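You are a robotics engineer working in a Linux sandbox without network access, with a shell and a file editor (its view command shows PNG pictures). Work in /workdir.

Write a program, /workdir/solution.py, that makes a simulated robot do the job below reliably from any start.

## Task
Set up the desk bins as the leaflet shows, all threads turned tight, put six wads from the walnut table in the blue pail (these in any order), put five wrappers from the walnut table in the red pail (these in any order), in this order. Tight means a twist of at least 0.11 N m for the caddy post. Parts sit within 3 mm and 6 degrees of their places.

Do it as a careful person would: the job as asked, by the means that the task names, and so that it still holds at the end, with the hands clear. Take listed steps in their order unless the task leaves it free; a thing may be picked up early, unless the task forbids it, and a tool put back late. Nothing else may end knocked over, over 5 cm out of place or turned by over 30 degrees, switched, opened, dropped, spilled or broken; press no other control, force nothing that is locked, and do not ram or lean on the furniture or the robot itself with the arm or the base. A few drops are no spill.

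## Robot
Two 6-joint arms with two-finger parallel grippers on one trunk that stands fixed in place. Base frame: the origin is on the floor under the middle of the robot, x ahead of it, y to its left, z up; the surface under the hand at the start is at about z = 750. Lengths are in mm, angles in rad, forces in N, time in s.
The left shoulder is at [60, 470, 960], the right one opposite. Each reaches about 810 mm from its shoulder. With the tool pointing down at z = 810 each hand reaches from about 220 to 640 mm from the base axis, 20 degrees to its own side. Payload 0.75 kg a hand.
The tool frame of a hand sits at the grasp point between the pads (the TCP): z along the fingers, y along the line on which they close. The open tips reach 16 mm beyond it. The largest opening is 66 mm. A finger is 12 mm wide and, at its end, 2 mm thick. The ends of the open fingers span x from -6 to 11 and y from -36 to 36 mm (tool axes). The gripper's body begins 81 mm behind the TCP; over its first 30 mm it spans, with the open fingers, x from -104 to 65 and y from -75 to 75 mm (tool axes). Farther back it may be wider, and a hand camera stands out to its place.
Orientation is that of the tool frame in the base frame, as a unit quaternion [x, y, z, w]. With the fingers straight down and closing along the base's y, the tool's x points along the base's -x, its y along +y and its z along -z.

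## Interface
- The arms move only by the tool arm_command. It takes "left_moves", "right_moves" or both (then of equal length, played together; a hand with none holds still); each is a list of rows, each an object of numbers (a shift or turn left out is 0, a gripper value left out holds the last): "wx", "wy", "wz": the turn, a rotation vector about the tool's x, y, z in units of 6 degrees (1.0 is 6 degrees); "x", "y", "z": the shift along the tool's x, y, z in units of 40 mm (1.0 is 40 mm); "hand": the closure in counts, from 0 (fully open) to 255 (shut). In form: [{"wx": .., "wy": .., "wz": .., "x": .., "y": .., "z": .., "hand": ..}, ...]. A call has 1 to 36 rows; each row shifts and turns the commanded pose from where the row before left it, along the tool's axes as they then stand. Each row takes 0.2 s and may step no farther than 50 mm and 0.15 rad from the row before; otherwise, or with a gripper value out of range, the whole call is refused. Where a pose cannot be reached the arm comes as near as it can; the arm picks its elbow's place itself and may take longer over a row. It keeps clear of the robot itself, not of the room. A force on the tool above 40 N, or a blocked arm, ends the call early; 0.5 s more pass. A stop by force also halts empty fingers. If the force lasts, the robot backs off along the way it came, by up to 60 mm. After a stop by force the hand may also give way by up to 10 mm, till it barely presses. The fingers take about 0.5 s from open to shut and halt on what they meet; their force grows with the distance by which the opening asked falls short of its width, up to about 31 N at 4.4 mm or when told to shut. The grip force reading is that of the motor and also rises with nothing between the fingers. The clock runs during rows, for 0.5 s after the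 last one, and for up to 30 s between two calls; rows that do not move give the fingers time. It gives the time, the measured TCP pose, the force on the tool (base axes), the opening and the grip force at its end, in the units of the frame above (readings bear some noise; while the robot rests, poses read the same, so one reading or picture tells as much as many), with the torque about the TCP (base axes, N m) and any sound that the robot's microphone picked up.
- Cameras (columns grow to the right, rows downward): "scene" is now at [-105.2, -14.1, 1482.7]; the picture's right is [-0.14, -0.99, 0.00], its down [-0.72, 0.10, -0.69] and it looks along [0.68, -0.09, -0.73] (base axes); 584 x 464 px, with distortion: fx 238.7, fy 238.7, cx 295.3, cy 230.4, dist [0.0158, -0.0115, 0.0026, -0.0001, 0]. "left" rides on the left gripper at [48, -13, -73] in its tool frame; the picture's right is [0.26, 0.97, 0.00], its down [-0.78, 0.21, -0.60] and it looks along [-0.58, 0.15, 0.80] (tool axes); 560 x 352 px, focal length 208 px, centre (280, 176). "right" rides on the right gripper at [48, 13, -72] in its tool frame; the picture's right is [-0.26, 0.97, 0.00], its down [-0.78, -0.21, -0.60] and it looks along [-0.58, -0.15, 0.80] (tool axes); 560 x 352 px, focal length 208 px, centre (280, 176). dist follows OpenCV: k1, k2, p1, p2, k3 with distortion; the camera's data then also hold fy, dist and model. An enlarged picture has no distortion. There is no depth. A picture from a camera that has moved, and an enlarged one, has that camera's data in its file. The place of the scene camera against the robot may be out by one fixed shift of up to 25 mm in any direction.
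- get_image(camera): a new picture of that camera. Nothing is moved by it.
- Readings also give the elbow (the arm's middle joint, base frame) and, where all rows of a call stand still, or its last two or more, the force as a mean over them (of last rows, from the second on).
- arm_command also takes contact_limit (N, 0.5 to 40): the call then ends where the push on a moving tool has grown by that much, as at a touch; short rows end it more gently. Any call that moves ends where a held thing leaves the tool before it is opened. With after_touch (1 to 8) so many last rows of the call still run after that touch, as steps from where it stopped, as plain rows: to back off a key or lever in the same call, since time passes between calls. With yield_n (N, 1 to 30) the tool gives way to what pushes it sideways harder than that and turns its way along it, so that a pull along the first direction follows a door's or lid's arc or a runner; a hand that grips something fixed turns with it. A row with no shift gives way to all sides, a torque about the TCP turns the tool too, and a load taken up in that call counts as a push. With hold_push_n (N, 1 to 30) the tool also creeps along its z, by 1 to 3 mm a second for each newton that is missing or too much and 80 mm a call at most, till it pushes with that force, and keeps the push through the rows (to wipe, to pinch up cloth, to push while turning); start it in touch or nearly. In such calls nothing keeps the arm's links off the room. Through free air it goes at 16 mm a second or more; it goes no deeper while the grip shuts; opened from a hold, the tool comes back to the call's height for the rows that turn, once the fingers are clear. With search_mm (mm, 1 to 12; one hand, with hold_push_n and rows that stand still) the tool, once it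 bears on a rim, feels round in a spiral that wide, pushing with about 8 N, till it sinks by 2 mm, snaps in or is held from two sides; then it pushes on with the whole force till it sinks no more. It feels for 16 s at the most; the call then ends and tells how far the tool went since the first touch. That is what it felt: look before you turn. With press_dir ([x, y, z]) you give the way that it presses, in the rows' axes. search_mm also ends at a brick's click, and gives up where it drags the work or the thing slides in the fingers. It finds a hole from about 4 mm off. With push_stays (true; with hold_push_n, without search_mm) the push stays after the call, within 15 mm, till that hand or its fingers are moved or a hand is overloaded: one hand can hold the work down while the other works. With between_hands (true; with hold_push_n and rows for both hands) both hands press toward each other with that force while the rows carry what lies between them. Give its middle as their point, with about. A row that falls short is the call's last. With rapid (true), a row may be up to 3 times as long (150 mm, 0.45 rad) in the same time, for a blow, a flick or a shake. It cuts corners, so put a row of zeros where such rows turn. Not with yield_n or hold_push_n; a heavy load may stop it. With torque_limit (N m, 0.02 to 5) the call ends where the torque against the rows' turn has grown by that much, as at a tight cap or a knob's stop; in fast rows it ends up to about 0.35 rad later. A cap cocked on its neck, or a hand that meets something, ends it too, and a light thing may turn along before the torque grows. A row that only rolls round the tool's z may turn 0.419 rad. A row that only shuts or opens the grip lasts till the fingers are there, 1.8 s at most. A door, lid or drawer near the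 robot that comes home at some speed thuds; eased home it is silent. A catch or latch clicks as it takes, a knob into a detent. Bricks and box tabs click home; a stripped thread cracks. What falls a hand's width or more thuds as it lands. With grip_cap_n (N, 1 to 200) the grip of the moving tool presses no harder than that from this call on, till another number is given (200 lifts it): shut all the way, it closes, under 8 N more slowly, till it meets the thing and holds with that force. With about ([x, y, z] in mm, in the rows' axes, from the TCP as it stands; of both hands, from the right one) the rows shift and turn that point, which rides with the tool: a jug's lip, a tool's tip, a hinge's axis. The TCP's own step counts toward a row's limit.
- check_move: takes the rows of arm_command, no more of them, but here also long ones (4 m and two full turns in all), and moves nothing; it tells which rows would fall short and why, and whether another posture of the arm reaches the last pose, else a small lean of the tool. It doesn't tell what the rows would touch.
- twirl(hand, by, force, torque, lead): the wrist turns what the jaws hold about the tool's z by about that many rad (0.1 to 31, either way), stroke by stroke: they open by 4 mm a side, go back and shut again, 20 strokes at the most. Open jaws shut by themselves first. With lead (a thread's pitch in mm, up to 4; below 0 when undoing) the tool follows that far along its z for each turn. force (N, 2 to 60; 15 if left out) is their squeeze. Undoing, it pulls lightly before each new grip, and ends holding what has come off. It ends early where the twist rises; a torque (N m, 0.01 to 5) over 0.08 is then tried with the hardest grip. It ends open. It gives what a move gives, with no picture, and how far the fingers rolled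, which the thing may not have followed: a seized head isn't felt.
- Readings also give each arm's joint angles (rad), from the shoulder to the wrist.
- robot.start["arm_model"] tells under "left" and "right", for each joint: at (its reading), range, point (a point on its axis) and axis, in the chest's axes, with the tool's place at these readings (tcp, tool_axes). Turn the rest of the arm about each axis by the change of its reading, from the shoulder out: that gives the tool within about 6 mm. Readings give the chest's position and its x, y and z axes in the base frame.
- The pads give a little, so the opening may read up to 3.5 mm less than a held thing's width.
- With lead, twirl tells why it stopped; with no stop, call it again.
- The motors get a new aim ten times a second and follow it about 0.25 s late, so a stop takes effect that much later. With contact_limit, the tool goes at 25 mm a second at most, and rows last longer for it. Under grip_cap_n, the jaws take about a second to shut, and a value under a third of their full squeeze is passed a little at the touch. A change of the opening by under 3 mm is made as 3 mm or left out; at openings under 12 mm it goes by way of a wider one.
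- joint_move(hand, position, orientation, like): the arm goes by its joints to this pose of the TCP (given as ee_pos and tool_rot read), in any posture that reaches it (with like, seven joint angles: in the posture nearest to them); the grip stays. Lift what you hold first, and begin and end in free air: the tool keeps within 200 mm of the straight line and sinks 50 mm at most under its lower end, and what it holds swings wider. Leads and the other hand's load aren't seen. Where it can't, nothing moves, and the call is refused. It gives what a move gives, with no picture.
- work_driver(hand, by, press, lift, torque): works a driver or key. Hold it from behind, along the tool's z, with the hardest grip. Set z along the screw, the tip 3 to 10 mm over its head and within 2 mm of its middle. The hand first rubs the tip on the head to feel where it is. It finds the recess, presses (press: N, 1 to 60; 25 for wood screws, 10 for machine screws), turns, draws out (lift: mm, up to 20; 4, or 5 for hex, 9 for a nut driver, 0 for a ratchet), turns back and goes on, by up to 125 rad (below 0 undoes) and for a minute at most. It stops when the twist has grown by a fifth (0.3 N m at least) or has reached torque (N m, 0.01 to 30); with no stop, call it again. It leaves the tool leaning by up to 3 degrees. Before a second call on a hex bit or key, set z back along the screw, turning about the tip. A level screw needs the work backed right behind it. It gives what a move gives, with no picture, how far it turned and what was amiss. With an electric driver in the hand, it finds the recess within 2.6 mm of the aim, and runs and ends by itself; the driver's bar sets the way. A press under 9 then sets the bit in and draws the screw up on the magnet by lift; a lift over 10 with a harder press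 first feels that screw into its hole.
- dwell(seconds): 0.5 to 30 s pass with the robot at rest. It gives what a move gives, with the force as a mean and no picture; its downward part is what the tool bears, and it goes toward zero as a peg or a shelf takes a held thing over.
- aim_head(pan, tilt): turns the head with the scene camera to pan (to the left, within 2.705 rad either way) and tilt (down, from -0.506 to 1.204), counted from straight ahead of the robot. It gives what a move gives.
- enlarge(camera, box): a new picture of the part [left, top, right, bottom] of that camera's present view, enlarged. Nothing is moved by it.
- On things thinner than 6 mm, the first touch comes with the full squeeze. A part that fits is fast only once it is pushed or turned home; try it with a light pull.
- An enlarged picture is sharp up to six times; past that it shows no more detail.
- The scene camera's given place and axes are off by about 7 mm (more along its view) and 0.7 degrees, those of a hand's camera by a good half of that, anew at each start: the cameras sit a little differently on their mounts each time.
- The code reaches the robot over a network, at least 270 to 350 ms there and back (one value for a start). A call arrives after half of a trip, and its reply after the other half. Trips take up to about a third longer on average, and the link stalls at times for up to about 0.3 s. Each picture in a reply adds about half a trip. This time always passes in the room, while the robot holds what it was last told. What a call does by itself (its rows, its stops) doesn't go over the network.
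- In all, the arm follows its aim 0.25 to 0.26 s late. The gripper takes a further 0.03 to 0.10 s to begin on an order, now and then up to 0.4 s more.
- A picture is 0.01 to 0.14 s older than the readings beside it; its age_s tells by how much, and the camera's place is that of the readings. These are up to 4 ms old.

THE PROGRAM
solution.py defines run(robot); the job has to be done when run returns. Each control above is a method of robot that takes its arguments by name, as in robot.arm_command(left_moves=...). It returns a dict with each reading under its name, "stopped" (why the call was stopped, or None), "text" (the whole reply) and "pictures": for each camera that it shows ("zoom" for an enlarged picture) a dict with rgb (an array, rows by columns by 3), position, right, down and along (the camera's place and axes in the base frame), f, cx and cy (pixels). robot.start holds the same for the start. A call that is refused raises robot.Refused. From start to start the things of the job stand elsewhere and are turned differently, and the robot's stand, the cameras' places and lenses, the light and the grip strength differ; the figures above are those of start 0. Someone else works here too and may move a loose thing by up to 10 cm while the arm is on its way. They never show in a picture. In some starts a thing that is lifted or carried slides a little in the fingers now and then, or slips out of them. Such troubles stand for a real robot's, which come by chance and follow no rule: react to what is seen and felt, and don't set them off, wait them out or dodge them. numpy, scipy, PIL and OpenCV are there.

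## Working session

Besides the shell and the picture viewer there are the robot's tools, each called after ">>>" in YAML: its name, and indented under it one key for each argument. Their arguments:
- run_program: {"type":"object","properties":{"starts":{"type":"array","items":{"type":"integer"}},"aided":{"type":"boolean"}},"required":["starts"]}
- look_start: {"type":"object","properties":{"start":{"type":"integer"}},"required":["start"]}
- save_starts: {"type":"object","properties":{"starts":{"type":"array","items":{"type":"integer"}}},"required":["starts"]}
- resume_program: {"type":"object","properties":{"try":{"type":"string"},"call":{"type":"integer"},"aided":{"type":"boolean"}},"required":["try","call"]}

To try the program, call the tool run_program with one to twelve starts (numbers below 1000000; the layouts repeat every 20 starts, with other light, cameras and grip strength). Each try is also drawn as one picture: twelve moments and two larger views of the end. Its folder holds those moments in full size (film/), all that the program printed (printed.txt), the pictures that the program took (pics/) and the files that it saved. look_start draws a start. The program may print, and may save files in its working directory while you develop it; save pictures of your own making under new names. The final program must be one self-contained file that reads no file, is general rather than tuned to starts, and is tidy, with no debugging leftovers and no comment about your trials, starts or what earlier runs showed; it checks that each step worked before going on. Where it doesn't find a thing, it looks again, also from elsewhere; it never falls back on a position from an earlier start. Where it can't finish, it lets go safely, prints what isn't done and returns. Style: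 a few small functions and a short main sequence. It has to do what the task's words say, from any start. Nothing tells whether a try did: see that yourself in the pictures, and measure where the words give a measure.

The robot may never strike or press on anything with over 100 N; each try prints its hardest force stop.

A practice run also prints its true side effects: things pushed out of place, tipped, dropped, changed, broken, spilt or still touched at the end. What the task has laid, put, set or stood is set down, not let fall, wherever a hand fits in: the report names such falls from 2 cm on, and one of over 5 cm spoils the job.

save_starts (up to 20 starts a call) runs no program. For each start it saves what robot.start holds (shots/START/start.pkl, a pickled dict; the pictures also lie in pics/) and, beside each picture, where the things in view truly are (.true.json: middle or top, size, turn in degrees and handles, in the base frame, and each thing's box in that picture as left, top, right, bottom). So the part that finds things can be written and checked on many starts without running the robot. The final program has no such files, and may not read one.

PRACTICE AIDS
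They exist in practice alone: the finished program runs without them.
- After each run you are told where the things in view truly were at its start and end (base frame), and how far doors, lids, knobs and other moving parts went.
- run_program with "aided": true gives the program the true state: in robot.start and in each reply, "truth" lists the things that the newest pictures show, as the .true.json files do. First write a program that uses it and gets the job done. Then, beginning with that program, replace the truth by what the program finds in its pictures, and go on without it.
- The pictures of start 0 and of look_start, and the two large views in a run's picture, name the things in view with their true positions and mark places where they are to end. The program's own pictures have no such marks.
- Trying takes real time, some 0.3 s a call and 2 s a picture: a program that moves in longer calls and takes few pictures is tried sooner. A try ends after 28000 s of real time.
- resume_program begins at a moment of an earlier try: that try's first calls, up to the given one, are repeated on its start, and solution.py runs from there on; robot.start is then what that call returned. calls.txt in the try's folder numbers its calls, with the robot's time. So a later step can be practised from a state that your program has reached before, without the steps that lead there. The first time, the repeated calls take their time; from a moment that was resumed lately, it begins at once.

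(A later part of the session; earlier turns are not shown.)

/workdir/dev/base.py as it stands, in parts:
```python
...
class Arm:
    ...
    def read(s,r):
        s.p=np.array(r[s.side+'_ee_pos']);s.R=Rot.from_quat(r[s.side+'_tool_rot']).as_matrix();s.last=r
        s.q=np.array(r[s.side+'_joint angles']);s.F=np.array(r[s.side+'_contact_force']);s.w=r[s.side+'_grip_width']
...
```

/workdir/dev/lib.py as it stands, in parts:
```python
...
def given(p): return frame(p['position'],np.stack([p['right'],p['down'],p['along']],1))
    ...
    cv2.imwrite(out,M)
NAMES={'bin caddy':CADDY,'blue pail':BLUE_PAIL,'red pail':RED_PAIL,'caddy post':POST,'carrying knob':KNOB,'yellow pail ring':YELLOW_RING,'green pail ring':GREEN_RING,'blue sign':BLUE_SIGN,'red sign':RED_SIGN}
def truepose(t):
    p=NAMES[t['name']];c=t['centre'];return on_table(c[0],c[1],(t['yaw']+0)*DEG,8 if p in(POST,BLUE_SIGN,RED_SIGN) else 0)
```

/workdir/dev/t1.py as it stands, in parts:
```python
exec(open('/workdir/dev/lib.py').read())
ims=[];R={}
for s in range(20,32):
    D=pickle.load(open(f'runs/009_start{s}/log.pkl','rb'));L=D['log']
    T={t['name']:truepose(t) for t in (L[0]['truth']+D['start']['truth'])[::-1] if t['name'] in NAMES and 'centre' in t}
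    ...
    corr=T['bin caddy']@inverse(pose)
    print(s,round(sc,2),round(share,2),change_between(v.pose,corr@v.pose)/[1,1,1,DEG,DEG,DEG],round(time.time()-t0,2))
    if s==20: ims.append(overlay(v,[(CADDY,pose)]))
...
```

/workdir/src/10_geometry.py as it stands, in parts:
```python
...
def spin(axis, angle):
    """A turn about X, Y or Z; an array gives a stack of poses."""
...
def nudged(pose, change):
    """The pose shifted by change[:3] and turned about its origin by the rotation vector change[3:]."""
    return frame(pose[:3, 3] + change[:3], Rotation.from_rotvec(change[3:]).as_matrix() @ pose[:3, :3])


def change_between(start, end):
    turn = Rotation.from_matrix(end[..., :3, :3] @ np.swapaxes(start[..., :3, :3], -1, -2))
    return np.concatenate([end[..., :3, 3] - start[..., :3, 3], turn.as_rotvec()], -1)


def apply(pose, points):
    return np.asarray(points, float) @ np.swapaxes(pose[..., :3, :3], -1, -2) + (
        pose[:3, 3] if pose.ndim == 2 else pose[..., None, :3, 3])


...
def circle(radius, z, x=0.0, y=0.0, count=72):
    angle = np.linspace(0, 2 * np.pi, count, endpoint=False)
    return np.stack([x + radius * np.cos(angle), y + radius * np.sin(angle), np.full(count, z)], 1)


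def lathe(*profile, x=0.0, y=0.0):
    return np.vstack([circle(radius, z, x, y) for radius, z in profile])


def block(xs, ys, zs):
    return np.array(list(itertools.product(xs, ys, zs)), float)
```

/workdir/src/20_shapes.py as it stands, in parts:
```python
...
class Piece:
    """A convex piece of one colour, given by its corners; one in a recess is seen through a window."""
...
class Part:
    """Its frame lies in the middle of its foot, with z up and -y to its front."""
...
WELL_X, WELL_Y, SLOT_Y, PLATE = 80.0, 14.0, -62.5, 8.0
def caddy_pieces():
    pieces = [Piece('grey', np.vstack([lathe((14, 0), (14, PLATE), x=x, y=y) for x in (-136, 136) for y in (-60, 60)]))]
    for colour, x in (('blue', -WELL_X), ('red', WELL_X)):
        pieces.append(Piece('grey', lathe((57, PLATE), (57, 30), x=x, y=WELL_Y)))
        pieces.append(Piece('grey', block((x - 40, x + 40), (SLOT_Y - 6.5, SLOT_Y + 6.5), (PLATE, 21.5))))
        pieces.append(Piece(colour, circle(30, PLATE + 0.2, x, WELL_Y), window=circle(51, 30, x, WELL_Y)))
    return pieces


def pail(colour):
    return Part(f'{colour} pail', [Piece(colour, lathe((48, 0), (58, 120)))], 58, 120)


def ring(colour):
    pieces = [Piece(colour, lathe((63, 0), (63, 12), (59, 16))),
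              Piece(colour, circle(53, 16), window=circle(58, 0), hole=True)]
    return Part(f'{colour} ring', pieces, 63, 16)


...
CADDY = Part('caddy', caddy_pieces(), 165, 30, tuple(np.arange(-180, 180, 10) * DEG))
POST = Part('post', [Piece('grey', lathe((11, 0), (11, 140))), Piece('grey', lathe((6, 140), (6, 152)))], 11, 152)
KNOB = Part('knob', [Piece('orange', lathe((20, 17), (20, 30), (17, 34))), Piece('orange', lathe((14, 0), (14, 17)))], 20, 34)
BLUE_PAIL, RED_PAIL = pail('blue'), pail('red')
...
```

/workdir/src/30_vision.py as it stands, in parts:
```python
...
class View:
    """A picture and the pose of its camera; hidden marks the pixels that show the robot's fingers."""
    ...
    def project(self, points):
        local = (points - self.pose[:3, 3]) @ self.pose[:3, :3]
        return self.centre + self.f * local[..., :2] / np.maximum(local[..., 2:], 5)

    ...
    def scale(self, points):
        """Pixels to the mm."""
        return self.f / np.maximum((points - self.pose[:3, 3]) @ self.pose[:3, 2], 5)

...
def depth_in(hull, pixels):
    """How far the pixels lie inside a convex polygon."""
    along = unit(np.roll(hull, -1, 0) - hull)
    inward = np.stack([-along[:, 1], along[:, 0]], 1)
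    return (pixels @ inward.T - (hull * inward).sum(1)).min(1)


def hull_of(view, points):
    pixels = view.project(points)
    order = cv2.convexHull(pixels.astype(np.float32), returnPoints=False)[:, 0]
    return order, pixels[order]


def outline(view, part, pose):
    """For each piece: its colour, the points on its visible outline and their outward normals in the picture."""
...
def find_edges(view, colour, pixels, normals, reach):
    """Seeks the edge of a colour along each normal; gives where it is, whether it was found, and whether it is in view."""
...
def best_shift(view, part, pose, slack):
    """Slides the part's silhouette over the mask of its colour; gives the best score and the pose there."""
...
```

View /tmp/m.png

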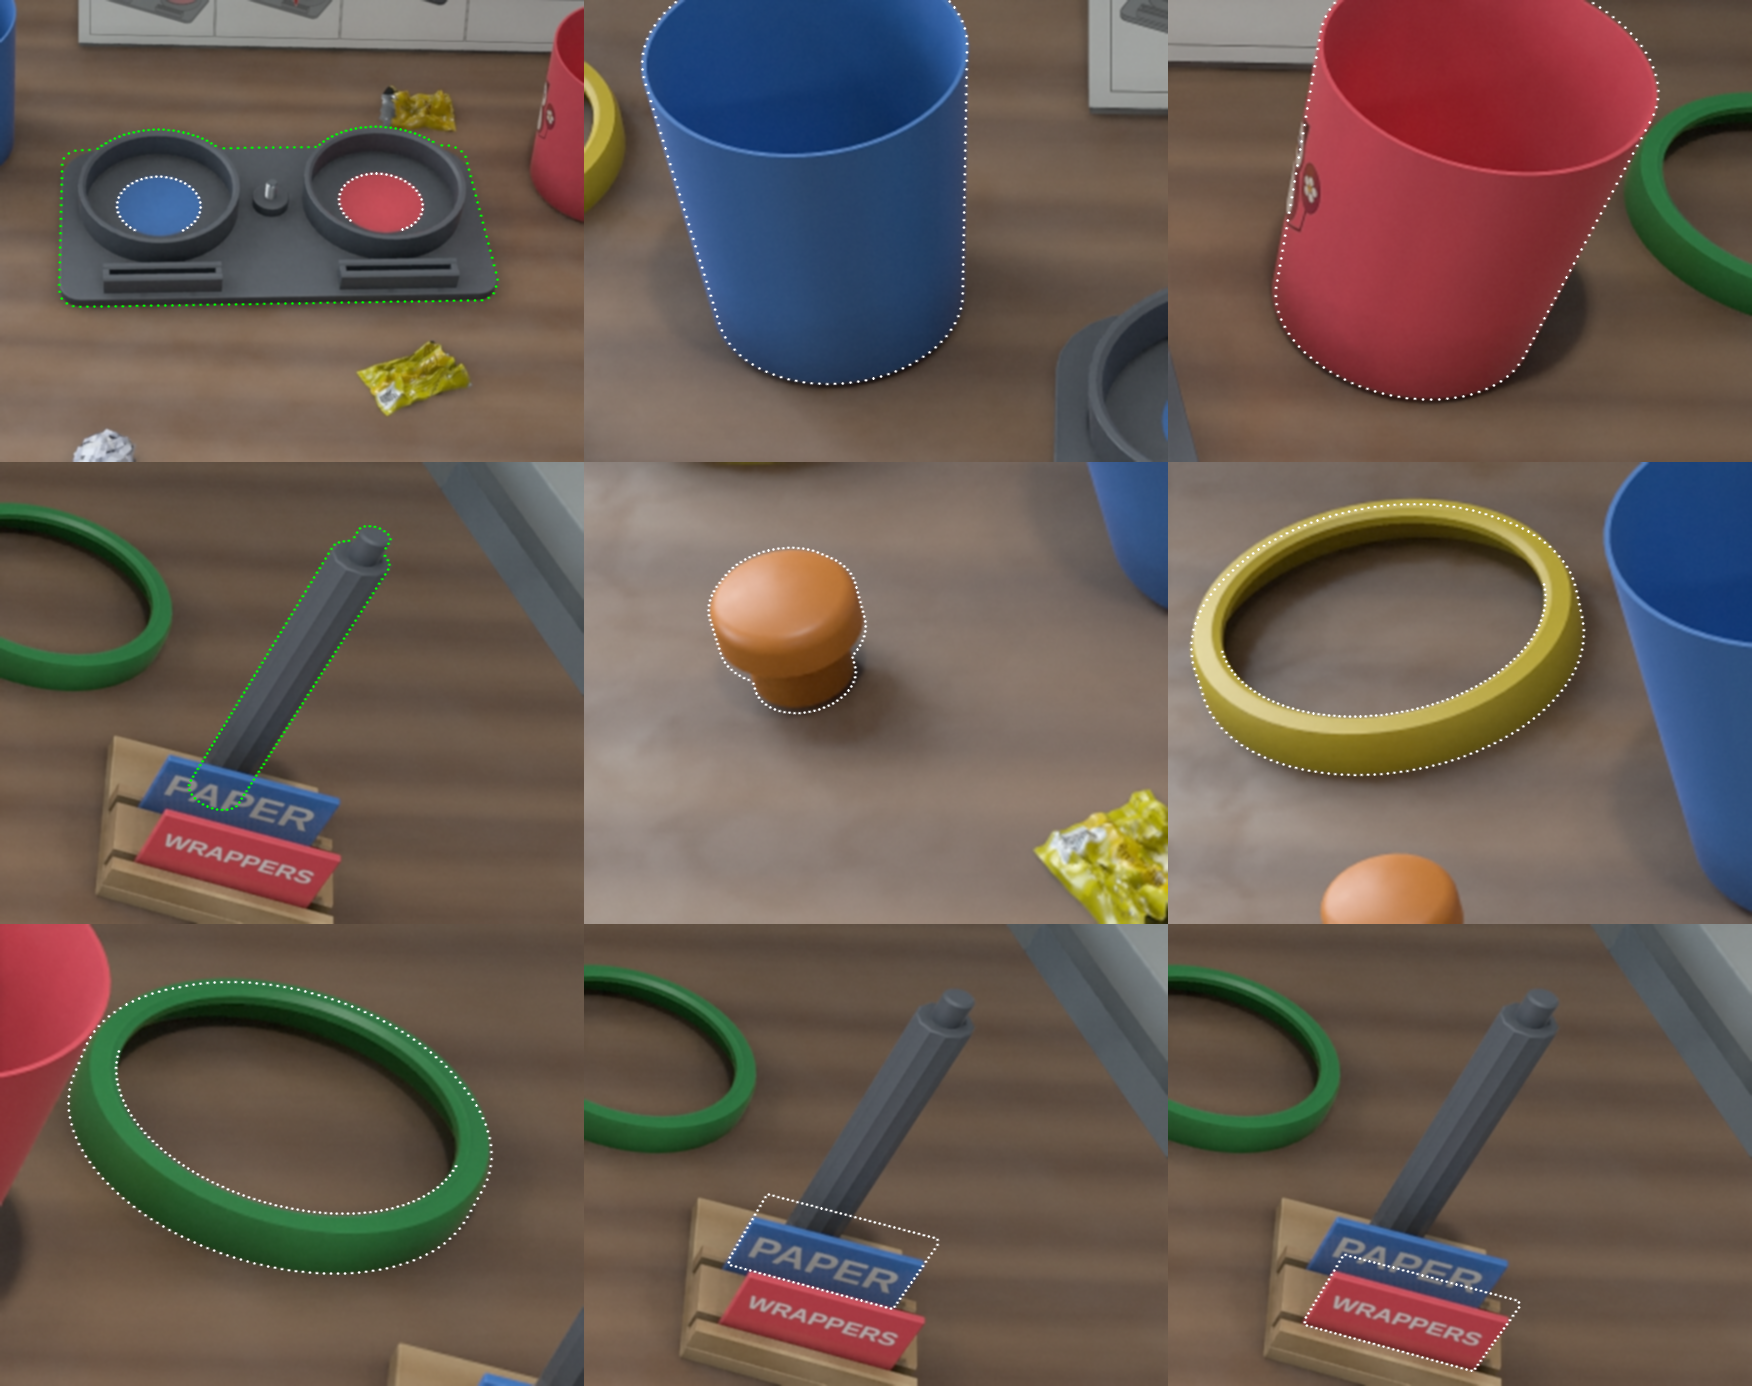

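```bash
cd /workdir; cat > dev/t2.py <<'E'
exec(open('/workdir/dev/lib.py').read())
P0=dict(cx=136,cy=60,cr=14,ct=8,wr=57,wz=30,dr=30,dz=8.2,wx=80,wy=14,pb=48,pbz=0.,pt=58,ph=120,r0=63,r1=63,rz1=12,r2=59,rh=16,ri=53,riz=16,kr=20,kz0=17,kz1=30,kt=17,kh=34,kn=14,por=11,poz=140,pe=6,peh=152,sw=35,sh=42)
def parts(m):
    m=type('m',(),dict(zip(P0,m)))
    c=[Piece('grey',np.vstack([lathe((m.cr,0),(m.cr,m.ct),x=x,y=y) for x in(-m.cx,m.cx) for y in(-m.cy,m.cy)]))]
    for col,x in(('blue',-m.wx),('red',m.wx)):
        c+=[Piece('grey',lathe((m.wr,8),(m.wr,m.wz),x=x,y=m.wy)),Piece('grey',block((x-40,x+40),(-69,-56),(8,21.5))),Piece(col,circle(m.dr,m.dz,x,m.wy),window=circle(51,30,x,14))]
    pa=lambda c:[Piece(c,lathe((m.pb,m.pbz),(m.pt,m.ph)))]
    ri=lambda c:[Piece(c,lathe((m.r0,0),(m.r1,m.rz1),(m.r2,m.rh))),Piece(c,circle(m.ri,m.riz),window=circle(58,0),hole=True)]
    D={'bin caddy':c,'blue pail':pa('blue'),'red pail':pa('red'),'yellow pail ring':ri('yellow'),'green pail ring':ri('green'),
     'carrying knob':[Piece('orange',lathe((m.kr,m.kz0),(m.kr,m.kz1),(m.kt,m.kh))),Piece('orange',lathe((m.kn,0),(m.kn,17)))],
     'caddy post':[Piece('grey',lathe((m.por,0),(m.por,m.poz))),Piece('grey',lathe((m.pe,140),(m.pe,m.peh)))],
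     'red sign':[Piece('red',block((-m.sw,m.sw),(-2,2),(0,m.sh)))]}
    return {k:Part(k,v,1,1) for k,v in D.items()}
S=[]
for s in range(20,32):
    D=pickle.load(open(f'runs/009_start{s}/log.pkl','rb'));L=D['log']
    T={t['name']:truepose(t) for t in (L[0]['truth']+D['start']['truth'])[::-1] if t['name'] in NAMES and 'centre' in t}
    for n in('red sign',): T[n]=T[n]@spin(Z,0)
    P={e['tag']:e['pic'] for e in L}
    v=View(P['bin caddy'],given(P['bin caddy']))
    sc,g=best_shift(v,CADDY,T['bin caddy'],50);pose,share=fit([(v,CADDY)],g,FREE,(10,7,4,2,1.2,1.2))
    cam=T['bin caddy']@inverse(pose)@v.pose
    V={n:View(P[n if n in P else 'caddy post'],cam) for n in parts(list(P0.values()))}
    S.append(dict(T=T,V=V,cam=cam,given=v.pose))
m=np.array(list(P0.values()),float);m0=m.copy();nm=len(m);N=6+1+16
Xs=np.zeros((12,N))
def place(s,x):
    cam=nudged(s['cam'],x[:6]*[1,1,1,1e-3,1e-3,1e-3]);T={}
    for k,n in enumerate(s['V']):
        s['V'][n].pose=cam;T[n]=nudged(s['T'][n],np.r_[x[7+2*k:9+2*k],0,0,0,x[6]*DEG*(n=='bin caddy')])
    return T
for reach in(5,3,2,1.5):
    PT=parts(m);M=[]
    for s,x in zip(S,Xs):
        T=place(s,x);mm=[]
        for n,v in s['V'].items():
            for k,pc in enumerate(PT[n].pieces):
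                hulls=list(outline(v,PT[n],T[n]))
                for c,p,nn in hulls:
                    px=v.project(apply(T[n],p));h=hull_of(v,apply(T[n],pc.corners))[1]
                    if abs(depth_in(h,px)).max()>0.05: continue
                    q,ok,_=find_edges(v,c,px,nn,max(2,reach*np.median(v.scale(apply(T[n],p)))))
                    if n=='red sign': ok&=p[:,2]>15
                    if n=='caddy post': ok&=p[:,2]>50
                    if ok.any(): mm.append((n,k,q[ok]))
        M.append(mm)
    def one(PT,s,x,mm):
        T=place(s,x)
        return np.concatenate([depth_in(hull_of(s['V'][n],apply(T[n],PT[n].pieces[k].corners))[1],q) for n,k,q in mm]+[x[6:]*8])
    def res(v):
        PT=parts(v[:nm]);return np.concatenate([one(PT,s,x,mm) for s,x,mm in zip(S,v[nm:].reshape(-1,N),M)]+[(v[:nm]-m0)*2])
    lens=[len(one(PT,s,x,mm)) for s,x,mm in zip(S,Xs,M)];J=np.zeros((sum(lens)+nm,nm+12*N),bool);J[:,:nm]=1;k=0
    for i,l in enumerate(lens): J[k:k+l,nm+N*i:nm+N*i+N]=1;k+=l
    v0=np.r_[m,Xs.ravel()]
    r=least_squares(lambda v:res(v-100),v0+100,jac_sparsity=J,loss='cauchy',f_scale=reach/2,max_nfev=6,x_scale='jac',diff_step=2e-4);r.x-=100;m=r.x[:nm];Xs=r.x[nm:].reshape(-1,N)
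    print(np.median(abs(r.fun)),{k:round(float(a),1) for k,a in zip(P0,m)})
cams={}
for i,(s,x) in enumerate(zip(S,Xs)):
    place(s,x);cams[20+i]=s['V']['bin caddy'].pose;print(change_between(s['given'],cams[20+i])/[1,1,1,DEG,DEG,DEG],x[:7])
pickle.dump(cams,open('dev/cams009.pkl','wb'))
E
time python3 dev/t2.py
```

```text
0.6790734571324606 {'cx': 136.0, 'cy': 59.9, 'cr': 13.9, 'ct': 7.7, 'wr': 57.0, 'wz': 30.0, 'dr': 30.1, 'dz': 8.4, 'wx': 80.1, 'wy': 14.1, 'pb': 48.2, 'pbz': 1.4, 'pt': 58.3, 'ph': 120.0, 'r0': 62.6, 'r1': 62.9, 'rz1': 12.0, 'r2': 60.2, 'rh': 16.9, 'ri': 53.0, 'riz': 15.8, 'kr': 19.8, 'kz0': 17.4, 'kz1': 28.6, 'kt': 5.7, 'kh': 23.6, 'kn': 14.1, 'por': 11.1, 'poz': 139.0, 'pe': 5.8, 'peh': 150.9, 'sw': 34.6, 'sh': 41.5}
0.652904466395686 {'cx': 136.0, 'cy': 59.9, 'cr': 13.9, 'ct': 7.7, 'wr': 57.0, 'wz': 30.0, 'dr': 30.1, 'dz': 8.4, 'wx': 80.1, 'wy': 14.1, 'pb': 48.2, 'pbz': 1.4, 'pt': 58.3, 'ph': 120.0, 'r0': 62.6, 'r1': 62.9, 'rz1': 12.0, 'r2': 60.2, 'rh': 16.9, 'ri': 53.0, 'riz': 15.8, 'kr': 19.8, 'kz0': 17.4, 'kz1': 28.6, 'kt': 5.7, 'kh': 23.6, 'kn': 14.1, 'por': 11.1, 'poz': 139.0, 'pe': 5.8, 'peh': 150.9, 'sw': 34.6, 'sh': 41.5}
0.6277635542574451 {'cx': 136.0, 'cy': 59.9, 'cr': 13.9, 'ct': 7.7, 'wr': 57.0, 'wz': 30.0, 'dr': 30.1, 'dz': 8.4, 'wx': 80.1, 'wy': 14.1, 'pb': 48.2, 'pbz': 1.4, 'pt': 58.3, 'ph': 120.0, 'r0': 62.6, 'r1': 62.9, 'rz1': 12.0, 'r2': 60.2, 'rh': 16.9, 'ri': 53.0, 'riz': 15.8, 'kr': 19.8, 'kz0': 17.4, 'kz1': 28.6, 'kt': 5.7, 'kh': 23.6, 'kn': 14.1, 'por': 11.1, 'poz': 139.0, 'pe': 5.8, 'peh': 150.9, 'sw': 34.6, 'sh': 41.5}
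0.6063054037916515 {'cx': 136.0, 'cy': 59.9, 'cr': 13.9, 'ct': 7.7, 'wr': 57.0, 'wz': 30.0, 'dr': 30.1, 'dz': 8.4, 'wx': 80.1, 'wy': 14.1, 'pb': 48.2, 'pbz': 1.4, 'pt': 58.3, 'ph': 120.0, 'r0': 62.6, 'r1': 62.9, 'rz1': 12.0, 'r2': 60.2, 'rh': 16.9, 'ri': 53.0, 'riz': 15.8, 'kr': 19.8, 'kz0': 17.4, 'kz1': 28.6, 'kt': 5.7, 'kh': 23.6, 'kn': 14.1, 'por': 11.1, 'poz': 139.0, 'pe': 5.8, 'peh': 150.9, 'sw': 34.6, 'sh': 41.5}
[  1.71 -15.41 -30.37  -0.47  -0.28   0.4 ] [ 0.09 -0.   -0.14  0.09 -0.07 -0.3  -0.01]
[  3.03 -15.06 -16.69  -0.56  -0.24   0.12] [ 0.38  0.02 -0.16 -0.27 -0.04  0.42  0.04]
[ -6.78   2.74 -20.33   0.35  -0.56   0.12] [ 0.16 -0.08 -0.05  0.04 -0.02 -0.08  0.01]
[ -6.65  -3.99 -24.35  -0.45  -0.3   -0.1 ] [ 0.3   0.05 -0.08 -0.17 -0.03  0.22  0.  ]
[-11.69  10.41 -25.14  -0.44  -0.41  -0.54] [ 0.2  -0.16  0.12  0.23  0.01  0.08 -0.01]
[-21.88  -7.59 -11.15   0.24  -0.49   0.11] [ 0.2  -0.04 -0.25  0.38  0.08 -0.73 -0.04]
[-16.9   -5.06 -12.77   0.24  -0.15   0.71] [ 0.21 -0.02 -0.09  0.23 -0.04 -0.18 -0.01]
[  5.51  -4.78 -32.63  -0.42  -0.05  -0.67] [ 0.42 -0.15 -0.36 -0.53  0.24  0.33  0.05]
[  4.63  -6.66 -26.8    0.3   -0.63  -0.35] [ 0.27 -0.13 -0.07  0.01  0.02 -1.   -0.05]
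[ -3.28  -5.75 -20.11  -0.12  -0.59  -0.03] [ 0.15 -0.05 -0.09 -0.03  0.03 -0.07 -0.01]
[  0.56  -6.79 -20.26  -0.16  -1.16  -0.33] [ 0.31 -0.08 -0.07 -0.29  0.02  0.14 -0.  ]
[-12.23  -9.13  -8.35  -0.69  -0.39  -0.28] [ 0.21  0.14 -0.16 -0.34 -0.03  0.63  0.02]
real	0m14.095s
user	0m14.665s
sys	0m0.657s
```

```bash
cd /workdir; python3 - <<'E'
s=open('dev/t2.py').read()
a=s.index("    lens=[");b=s.index("cams={}")
s=s[:a]+'''    for it in range(2):
        PT=parts(m);PTs=[parts(m+0.05*e) for e in np.eye(nm)]
        H=np.zeros((nm+12*N,)*2);g=np.zeros(nm+12*N);H[:nm,:nm]=np.eye(nm)*2;g[:nm]=-2*(m-m0);rs=[]
        for i,(s,x,mm) in enumerate(zip(S,Xs,M)):
            r=one(PT,s,x,mm);J=np.array([(one(p,s,x,mm)-r)/.05 for p in PTs]+[(one(PT,s,x+.05*e,mm)-r)/.05 for e in np.eye(N)]).T
            w=1/(1+(r/(reach/2))**2);w[-17:]=1;idx=np.r_[:nm,nm+N*i:nm+N*i+N];H[np.ix_(idx,idx)]+=J.T@(J*w[:,None]);g[idx]-=J.T@(w*r);rs.append(r)
        d=np.linalg.solve(H,g);m=m+np.clip(d[:nm],-1,1);Xs=Xs+d[nm:].reshape(-1,N)
    print(np.median(abs(np.concatenate(rs))),{k:round(float(a),1) for k,a in zip(P0,m)})
'''+s[b:]
open('dev/t2.py','w').write(s)
E
time python3 dev/t2.py
```

```text
0.5096537732949216 {'cx': 134.0, 'cy': 58.0, 'cr': 15.8, 'ct': 7.7, 'wr': 56.7, 'wz': 30.0, 'dr': 30.0, 'dz': 8.6, 'wx': 80.0, 'wy': 13.9, 'pb': 49.0, 'pbz': 2.0, 'pt': 58.0, 'ph': 119.9, 'r0': 62.8, 'r1': 62.3, 'rz1': 13.0, 'r2': 60.8, 'rh': 15.4, 'ri': 52.4, 'riz': 14.9, 'kr': 19.9, 'kz0': 18.1, 'kz1': 28.1, 'kt': 17.9, 'kh': 32.0, 'kn': 13.9, 'por': 11.2, 'poz': 139.2, 'pe': 5.9, 'peh': 151.3, 'sw': 34.6, 'sh': 41.9}
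0.19472555824762594 {'cx': 134.7, 'cy': 58.4, 'cr': 15.0, 'ct': 7.8, 'wr': 56.7, 'wz': 30.0, 'dr': 30.0, 'dz': 8.5, 'wx': 80.0, 'wy': 13.9, 'pb': 49.0, 'pbz': 2.7, 'pt': 58.0, 'ph': 119.9, 'r0': 62.8, 'r1': 62.6, 'rz1': 11.6, 'r2': 61.1, 'rh': 15.4, 'ri': 52.4, 'riz': 14.9, 'kr': 19.9, 'kz0': 17.9, 'kz1': 27.2, 'kt': 18.9, 'kh': 30.0, 'kn': 13.9, 'por': 11.2, 'poz': 139.0, 'pe': 5.9, 'peh': 151.1, 'sw': 34.6, 'sh': 41.7}
0.17418694910394095 {'cx': 134.9, 'cy': 58.7, 'cr': 14.8, 'ct': 7.8, 'wr': 56.7, 'wz': 30.0, 'dr': 30.0, 'dz': 8.5, 'wx': 80.0, 'wy': 13.9, 'pb': 49.0, 'pbz': 2.7, 'pt': 58.0, 'ph': 119.9, 'r0': 62.8, 'r1': 62.8, 'rz1': 10.5, 'r2': 61.0, 'rh': 15.5, 'ri': 52.4, 'riz': 14.9, 'kr': 19.9, 'kz0': 17.8, 'kz1': 27.1, 'kt': 19.0, 'kh': 29.3, 'kn': 13.9, 'por': 11.2, 'poz': 138.9, 'pe': 5.9, 'peh': 151.1, 'sw': 34.6, 'sh': 41.7}
0.16788115199528875 {'cx': 134.9, 'cy': 58.7, 'cr': 14.8, 'ct': 7.8, 'wr': 56.8, 'wz': 29.9, 'dr': 30.0, 'dz': 8.4, 'wx': 80.0, 'wy': 13.9, 'pb': 49.0, 'pbz': 2.7, 'pt': 58.0, 'ph': 119.9, 'r0': 62.8, 'r1': 62.8, 'rz1': 10.3, 'r2': 61.0, 'rh': 15.5, 'ri': 52.4, 'riz': 14.9, 'kr': 19.9, 'kz0': 17.8, 'kz1': 27.1, 'kt': 19.0, 'kh': 29.3, 'kn': 13.9, 'por': 11.2, 'poz': 138.9, 'pe': 5.9, 'peh': 151.0, 'sw': 34.6, 'sh': 41.6}
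[  7.29 -10.5  -27.46  -0.63   0.07   0.14] [ 5.68  4.91  2.77 -2.54  6.01 -4.8  -0.13]
[  7.75 -14.28 -14.04  -0.7    0.07   0.22] [ 5.1   0.8   2.48 -2.8   5.52  2.11  0.22]
[ -1.33   4.72 -17.18   0.27  -0.19   0.03] [ 5.61  1.9   3.11 -1.49  6.51 -1.67 -0.  ]
[ -2.48  -5.44 -22.6   -0.44  -0.08   0.  ] [ 4.47 -1.4   1.66  0.14  3.83  2.02  0.07]
[ -5.84   3.92 -20.9   -0.22   0.02  -0.25] [ 6.05 -6.65  4.37  4.24  7.35  5.1   0.12]
[-17.81  -3.98  -8.35   0.28  -0.16  -0.23] [ 4.27  3.57  2.55  1.08  5.88 -6.66 -0.42]
[-12.2   -3.99  -9.49   0.27   0.2    0.59] [ 4.91  1.05  3.18  0.72  6.   -2.2  -0.14]
[  8.78  -2.75 -32.04  -0.69   0.15  -0.56] [ 3.7   1.88  0.23 -5.35  3.65  2.34  0.36]
[  8.11  -1.59 -25.13   0.31  -0.37  -0.74] [ 3.75  4.94  1.6   0.11  4.57 -7.81 -0.4 ]
[  2.67  -4.29 -15.98  -0.19  -0.16  -0.09] [ 6.09  1.41  4.05 -1.23  7.42 -1.14 -0.01]
[  5.21  -5.02 -17.95  -0.26  -0.86  -0.37] [ 4.95  1.69  2.24 -1.96  5.19 -0.59  0.04]
[ -8.42 -14.05  -4.75  -0.7   -0.07   0.08] [ 4.02 -4.78  3.44 -0.41  5.6   6.88  0.37]
real	0m11.452s
user	0m19.221s
sys	0m0.496s
```

```bash
cd /workdir; python3 - <<'E'
s=open('src/20_shapes.py').read()
s=s.replace("lathe((14, 0), (14, PLATE), x=x, y=y) for x in (-136, 136) for y in (-60, 60)","lathe((14.8, 0), (14.8, 7.8), x=x, y=y) for x in (-135, 135) for y in (-58.8, 58.8)")
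s=s.replace("lathe((57, PLATE), (57, 30)","lathe((56.8, PLATE), (56.8, 30)").replace("circle(30, PLATE + 0.2","circle(30, PLATE + 0.4")
s=s.replace("lathe((48, 0), (58, 120))","lathe((46, 0), (49, 2.7), (58, 120))")
s=s.replace("lathe((63, 0), (63, 12), (59, 16))","lathe((62.8, 0), (62.8, 10.3), (61, 15.5))").replace("circle(53, 16), window","circle(52.4, 15), window")
s=s.replace("lathe((11, 0), (11, 140))","lathe((11.2, 0), (11.2, 139))").replace("lathe((6, 140), (6, 152))","lathe((6, 139), (6, 151))")
s=s.replace("lathe((20, 17), (20, 30), (17, 34))","lathe((20, 18), (20, 27), (19, 29.3), (14, 32), (4, 34))").replace("lathe((14, 0), (14, 17))","lathe((14, 0), (14, 18))")
open('src/20_shapes.py','w').write(s)
s=open('dev/t1.py').read()
s=s.replace("change_between(v.pose,corr@v.pose)","change_between(pickle.load(open('dev/cams009.pkl','rb'))[s],corr@v.pose)")
open('dev/t1.py','w').write(s)
E
python3 dev/t1.py
```

```text
20 0.88 0.95 [-2.17 -6.05 -0.4   0.19 -0.1   0.32] 0.06
21 0.93 0.95 [-1.58 -1.04 -0.15  0.16 -0.09 -0.11] 0.05
22 0.94 0.94 [-1.54 -2.12 -0.38  0.1  -0.09  0.09] 0.05
23 0.93 0.95 [-1.03  0.62  0.02  0.02 -0.02 -0.07] 0.05
24 0.91 0.93 [-2.56  6.17 -1.41 -0.2  -0.16 -0.3 ] 0.05
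25 0.93 0.96 [ 0.16 -6.03 -0.53  0.04 -0.07  0.5 ] 0.05
26 0.95 0.95 [-1.1  -0.62 -1.16 -0.06 -0.1   0.1 ] 0.05
27 0.86 0.84 [-0.07 -1.27  1.65  0.28  0.01 -0.17] 0.05
28 0.88 0.96 [ 0.12 -4.52  0.99 -0.02  0.01  0.43] 0.05
29 0.94 0.95 [-2.14 -1.74 -1.8   0.08 -0.16  0.08] 0.05
30 0.93 0.95 [-1.4  -1.06 -0.37  0.07 -0.08  0.02] 0.05
31 0.95 0.95 [-0.95  0.72 -1.18  0.2  -0.11 -0.26] 0.05
blue pail [0.2  0.37 0.43 0.91 0.84 0.85] [1.42 0.46 2.08 0.05 0.14 0.13] [0.87 0.56 0.57]
red pail [-0.17 -0.14  0.19  0.95  0.99  0.99] [1.29 0.5  0.7  0.02 0.03 0.03] [0.92 0.91 0.91]
caddy post [ 6.94 -4.2   3.5   0.86  0.82  0.81] [9.12 5.8  3.44 0.03 0.16 0.09] [0.8  0.48 0.62]
carrying knob [-0.07  0.46 -0.68  0.75  0.83  0.84] [1.28 0.37 0.94 0.09 0.11 0.1 ] [0.56 0.64 0.64]
yellow pail ring [0.35 0.43 1.55 0.91 0.95 0.96] [2.34 0.94 1.48 0.05 0.05 0.05] [0.82 0.85 0.85]
green pail ring [-0.12  0.39  0.35  0.93  0.96  0.96] [2.16 1.07 1.82 0.05 0.07 0.07] [0.78 0.76 0.76]
blue sign [ 5.69 -5.49 -0.57  0.44  0.56  0.57] [5.96 3.83 6.24 0.14 0.02 0.03] [0.22 0.51 0.5 ]
red sign [-0.87  0.54 -6.66  0.8   0.91  0.92] [3.78 2.46 3.56 0.11 0.16 0.17] [0.48 0.58 0.57]
```

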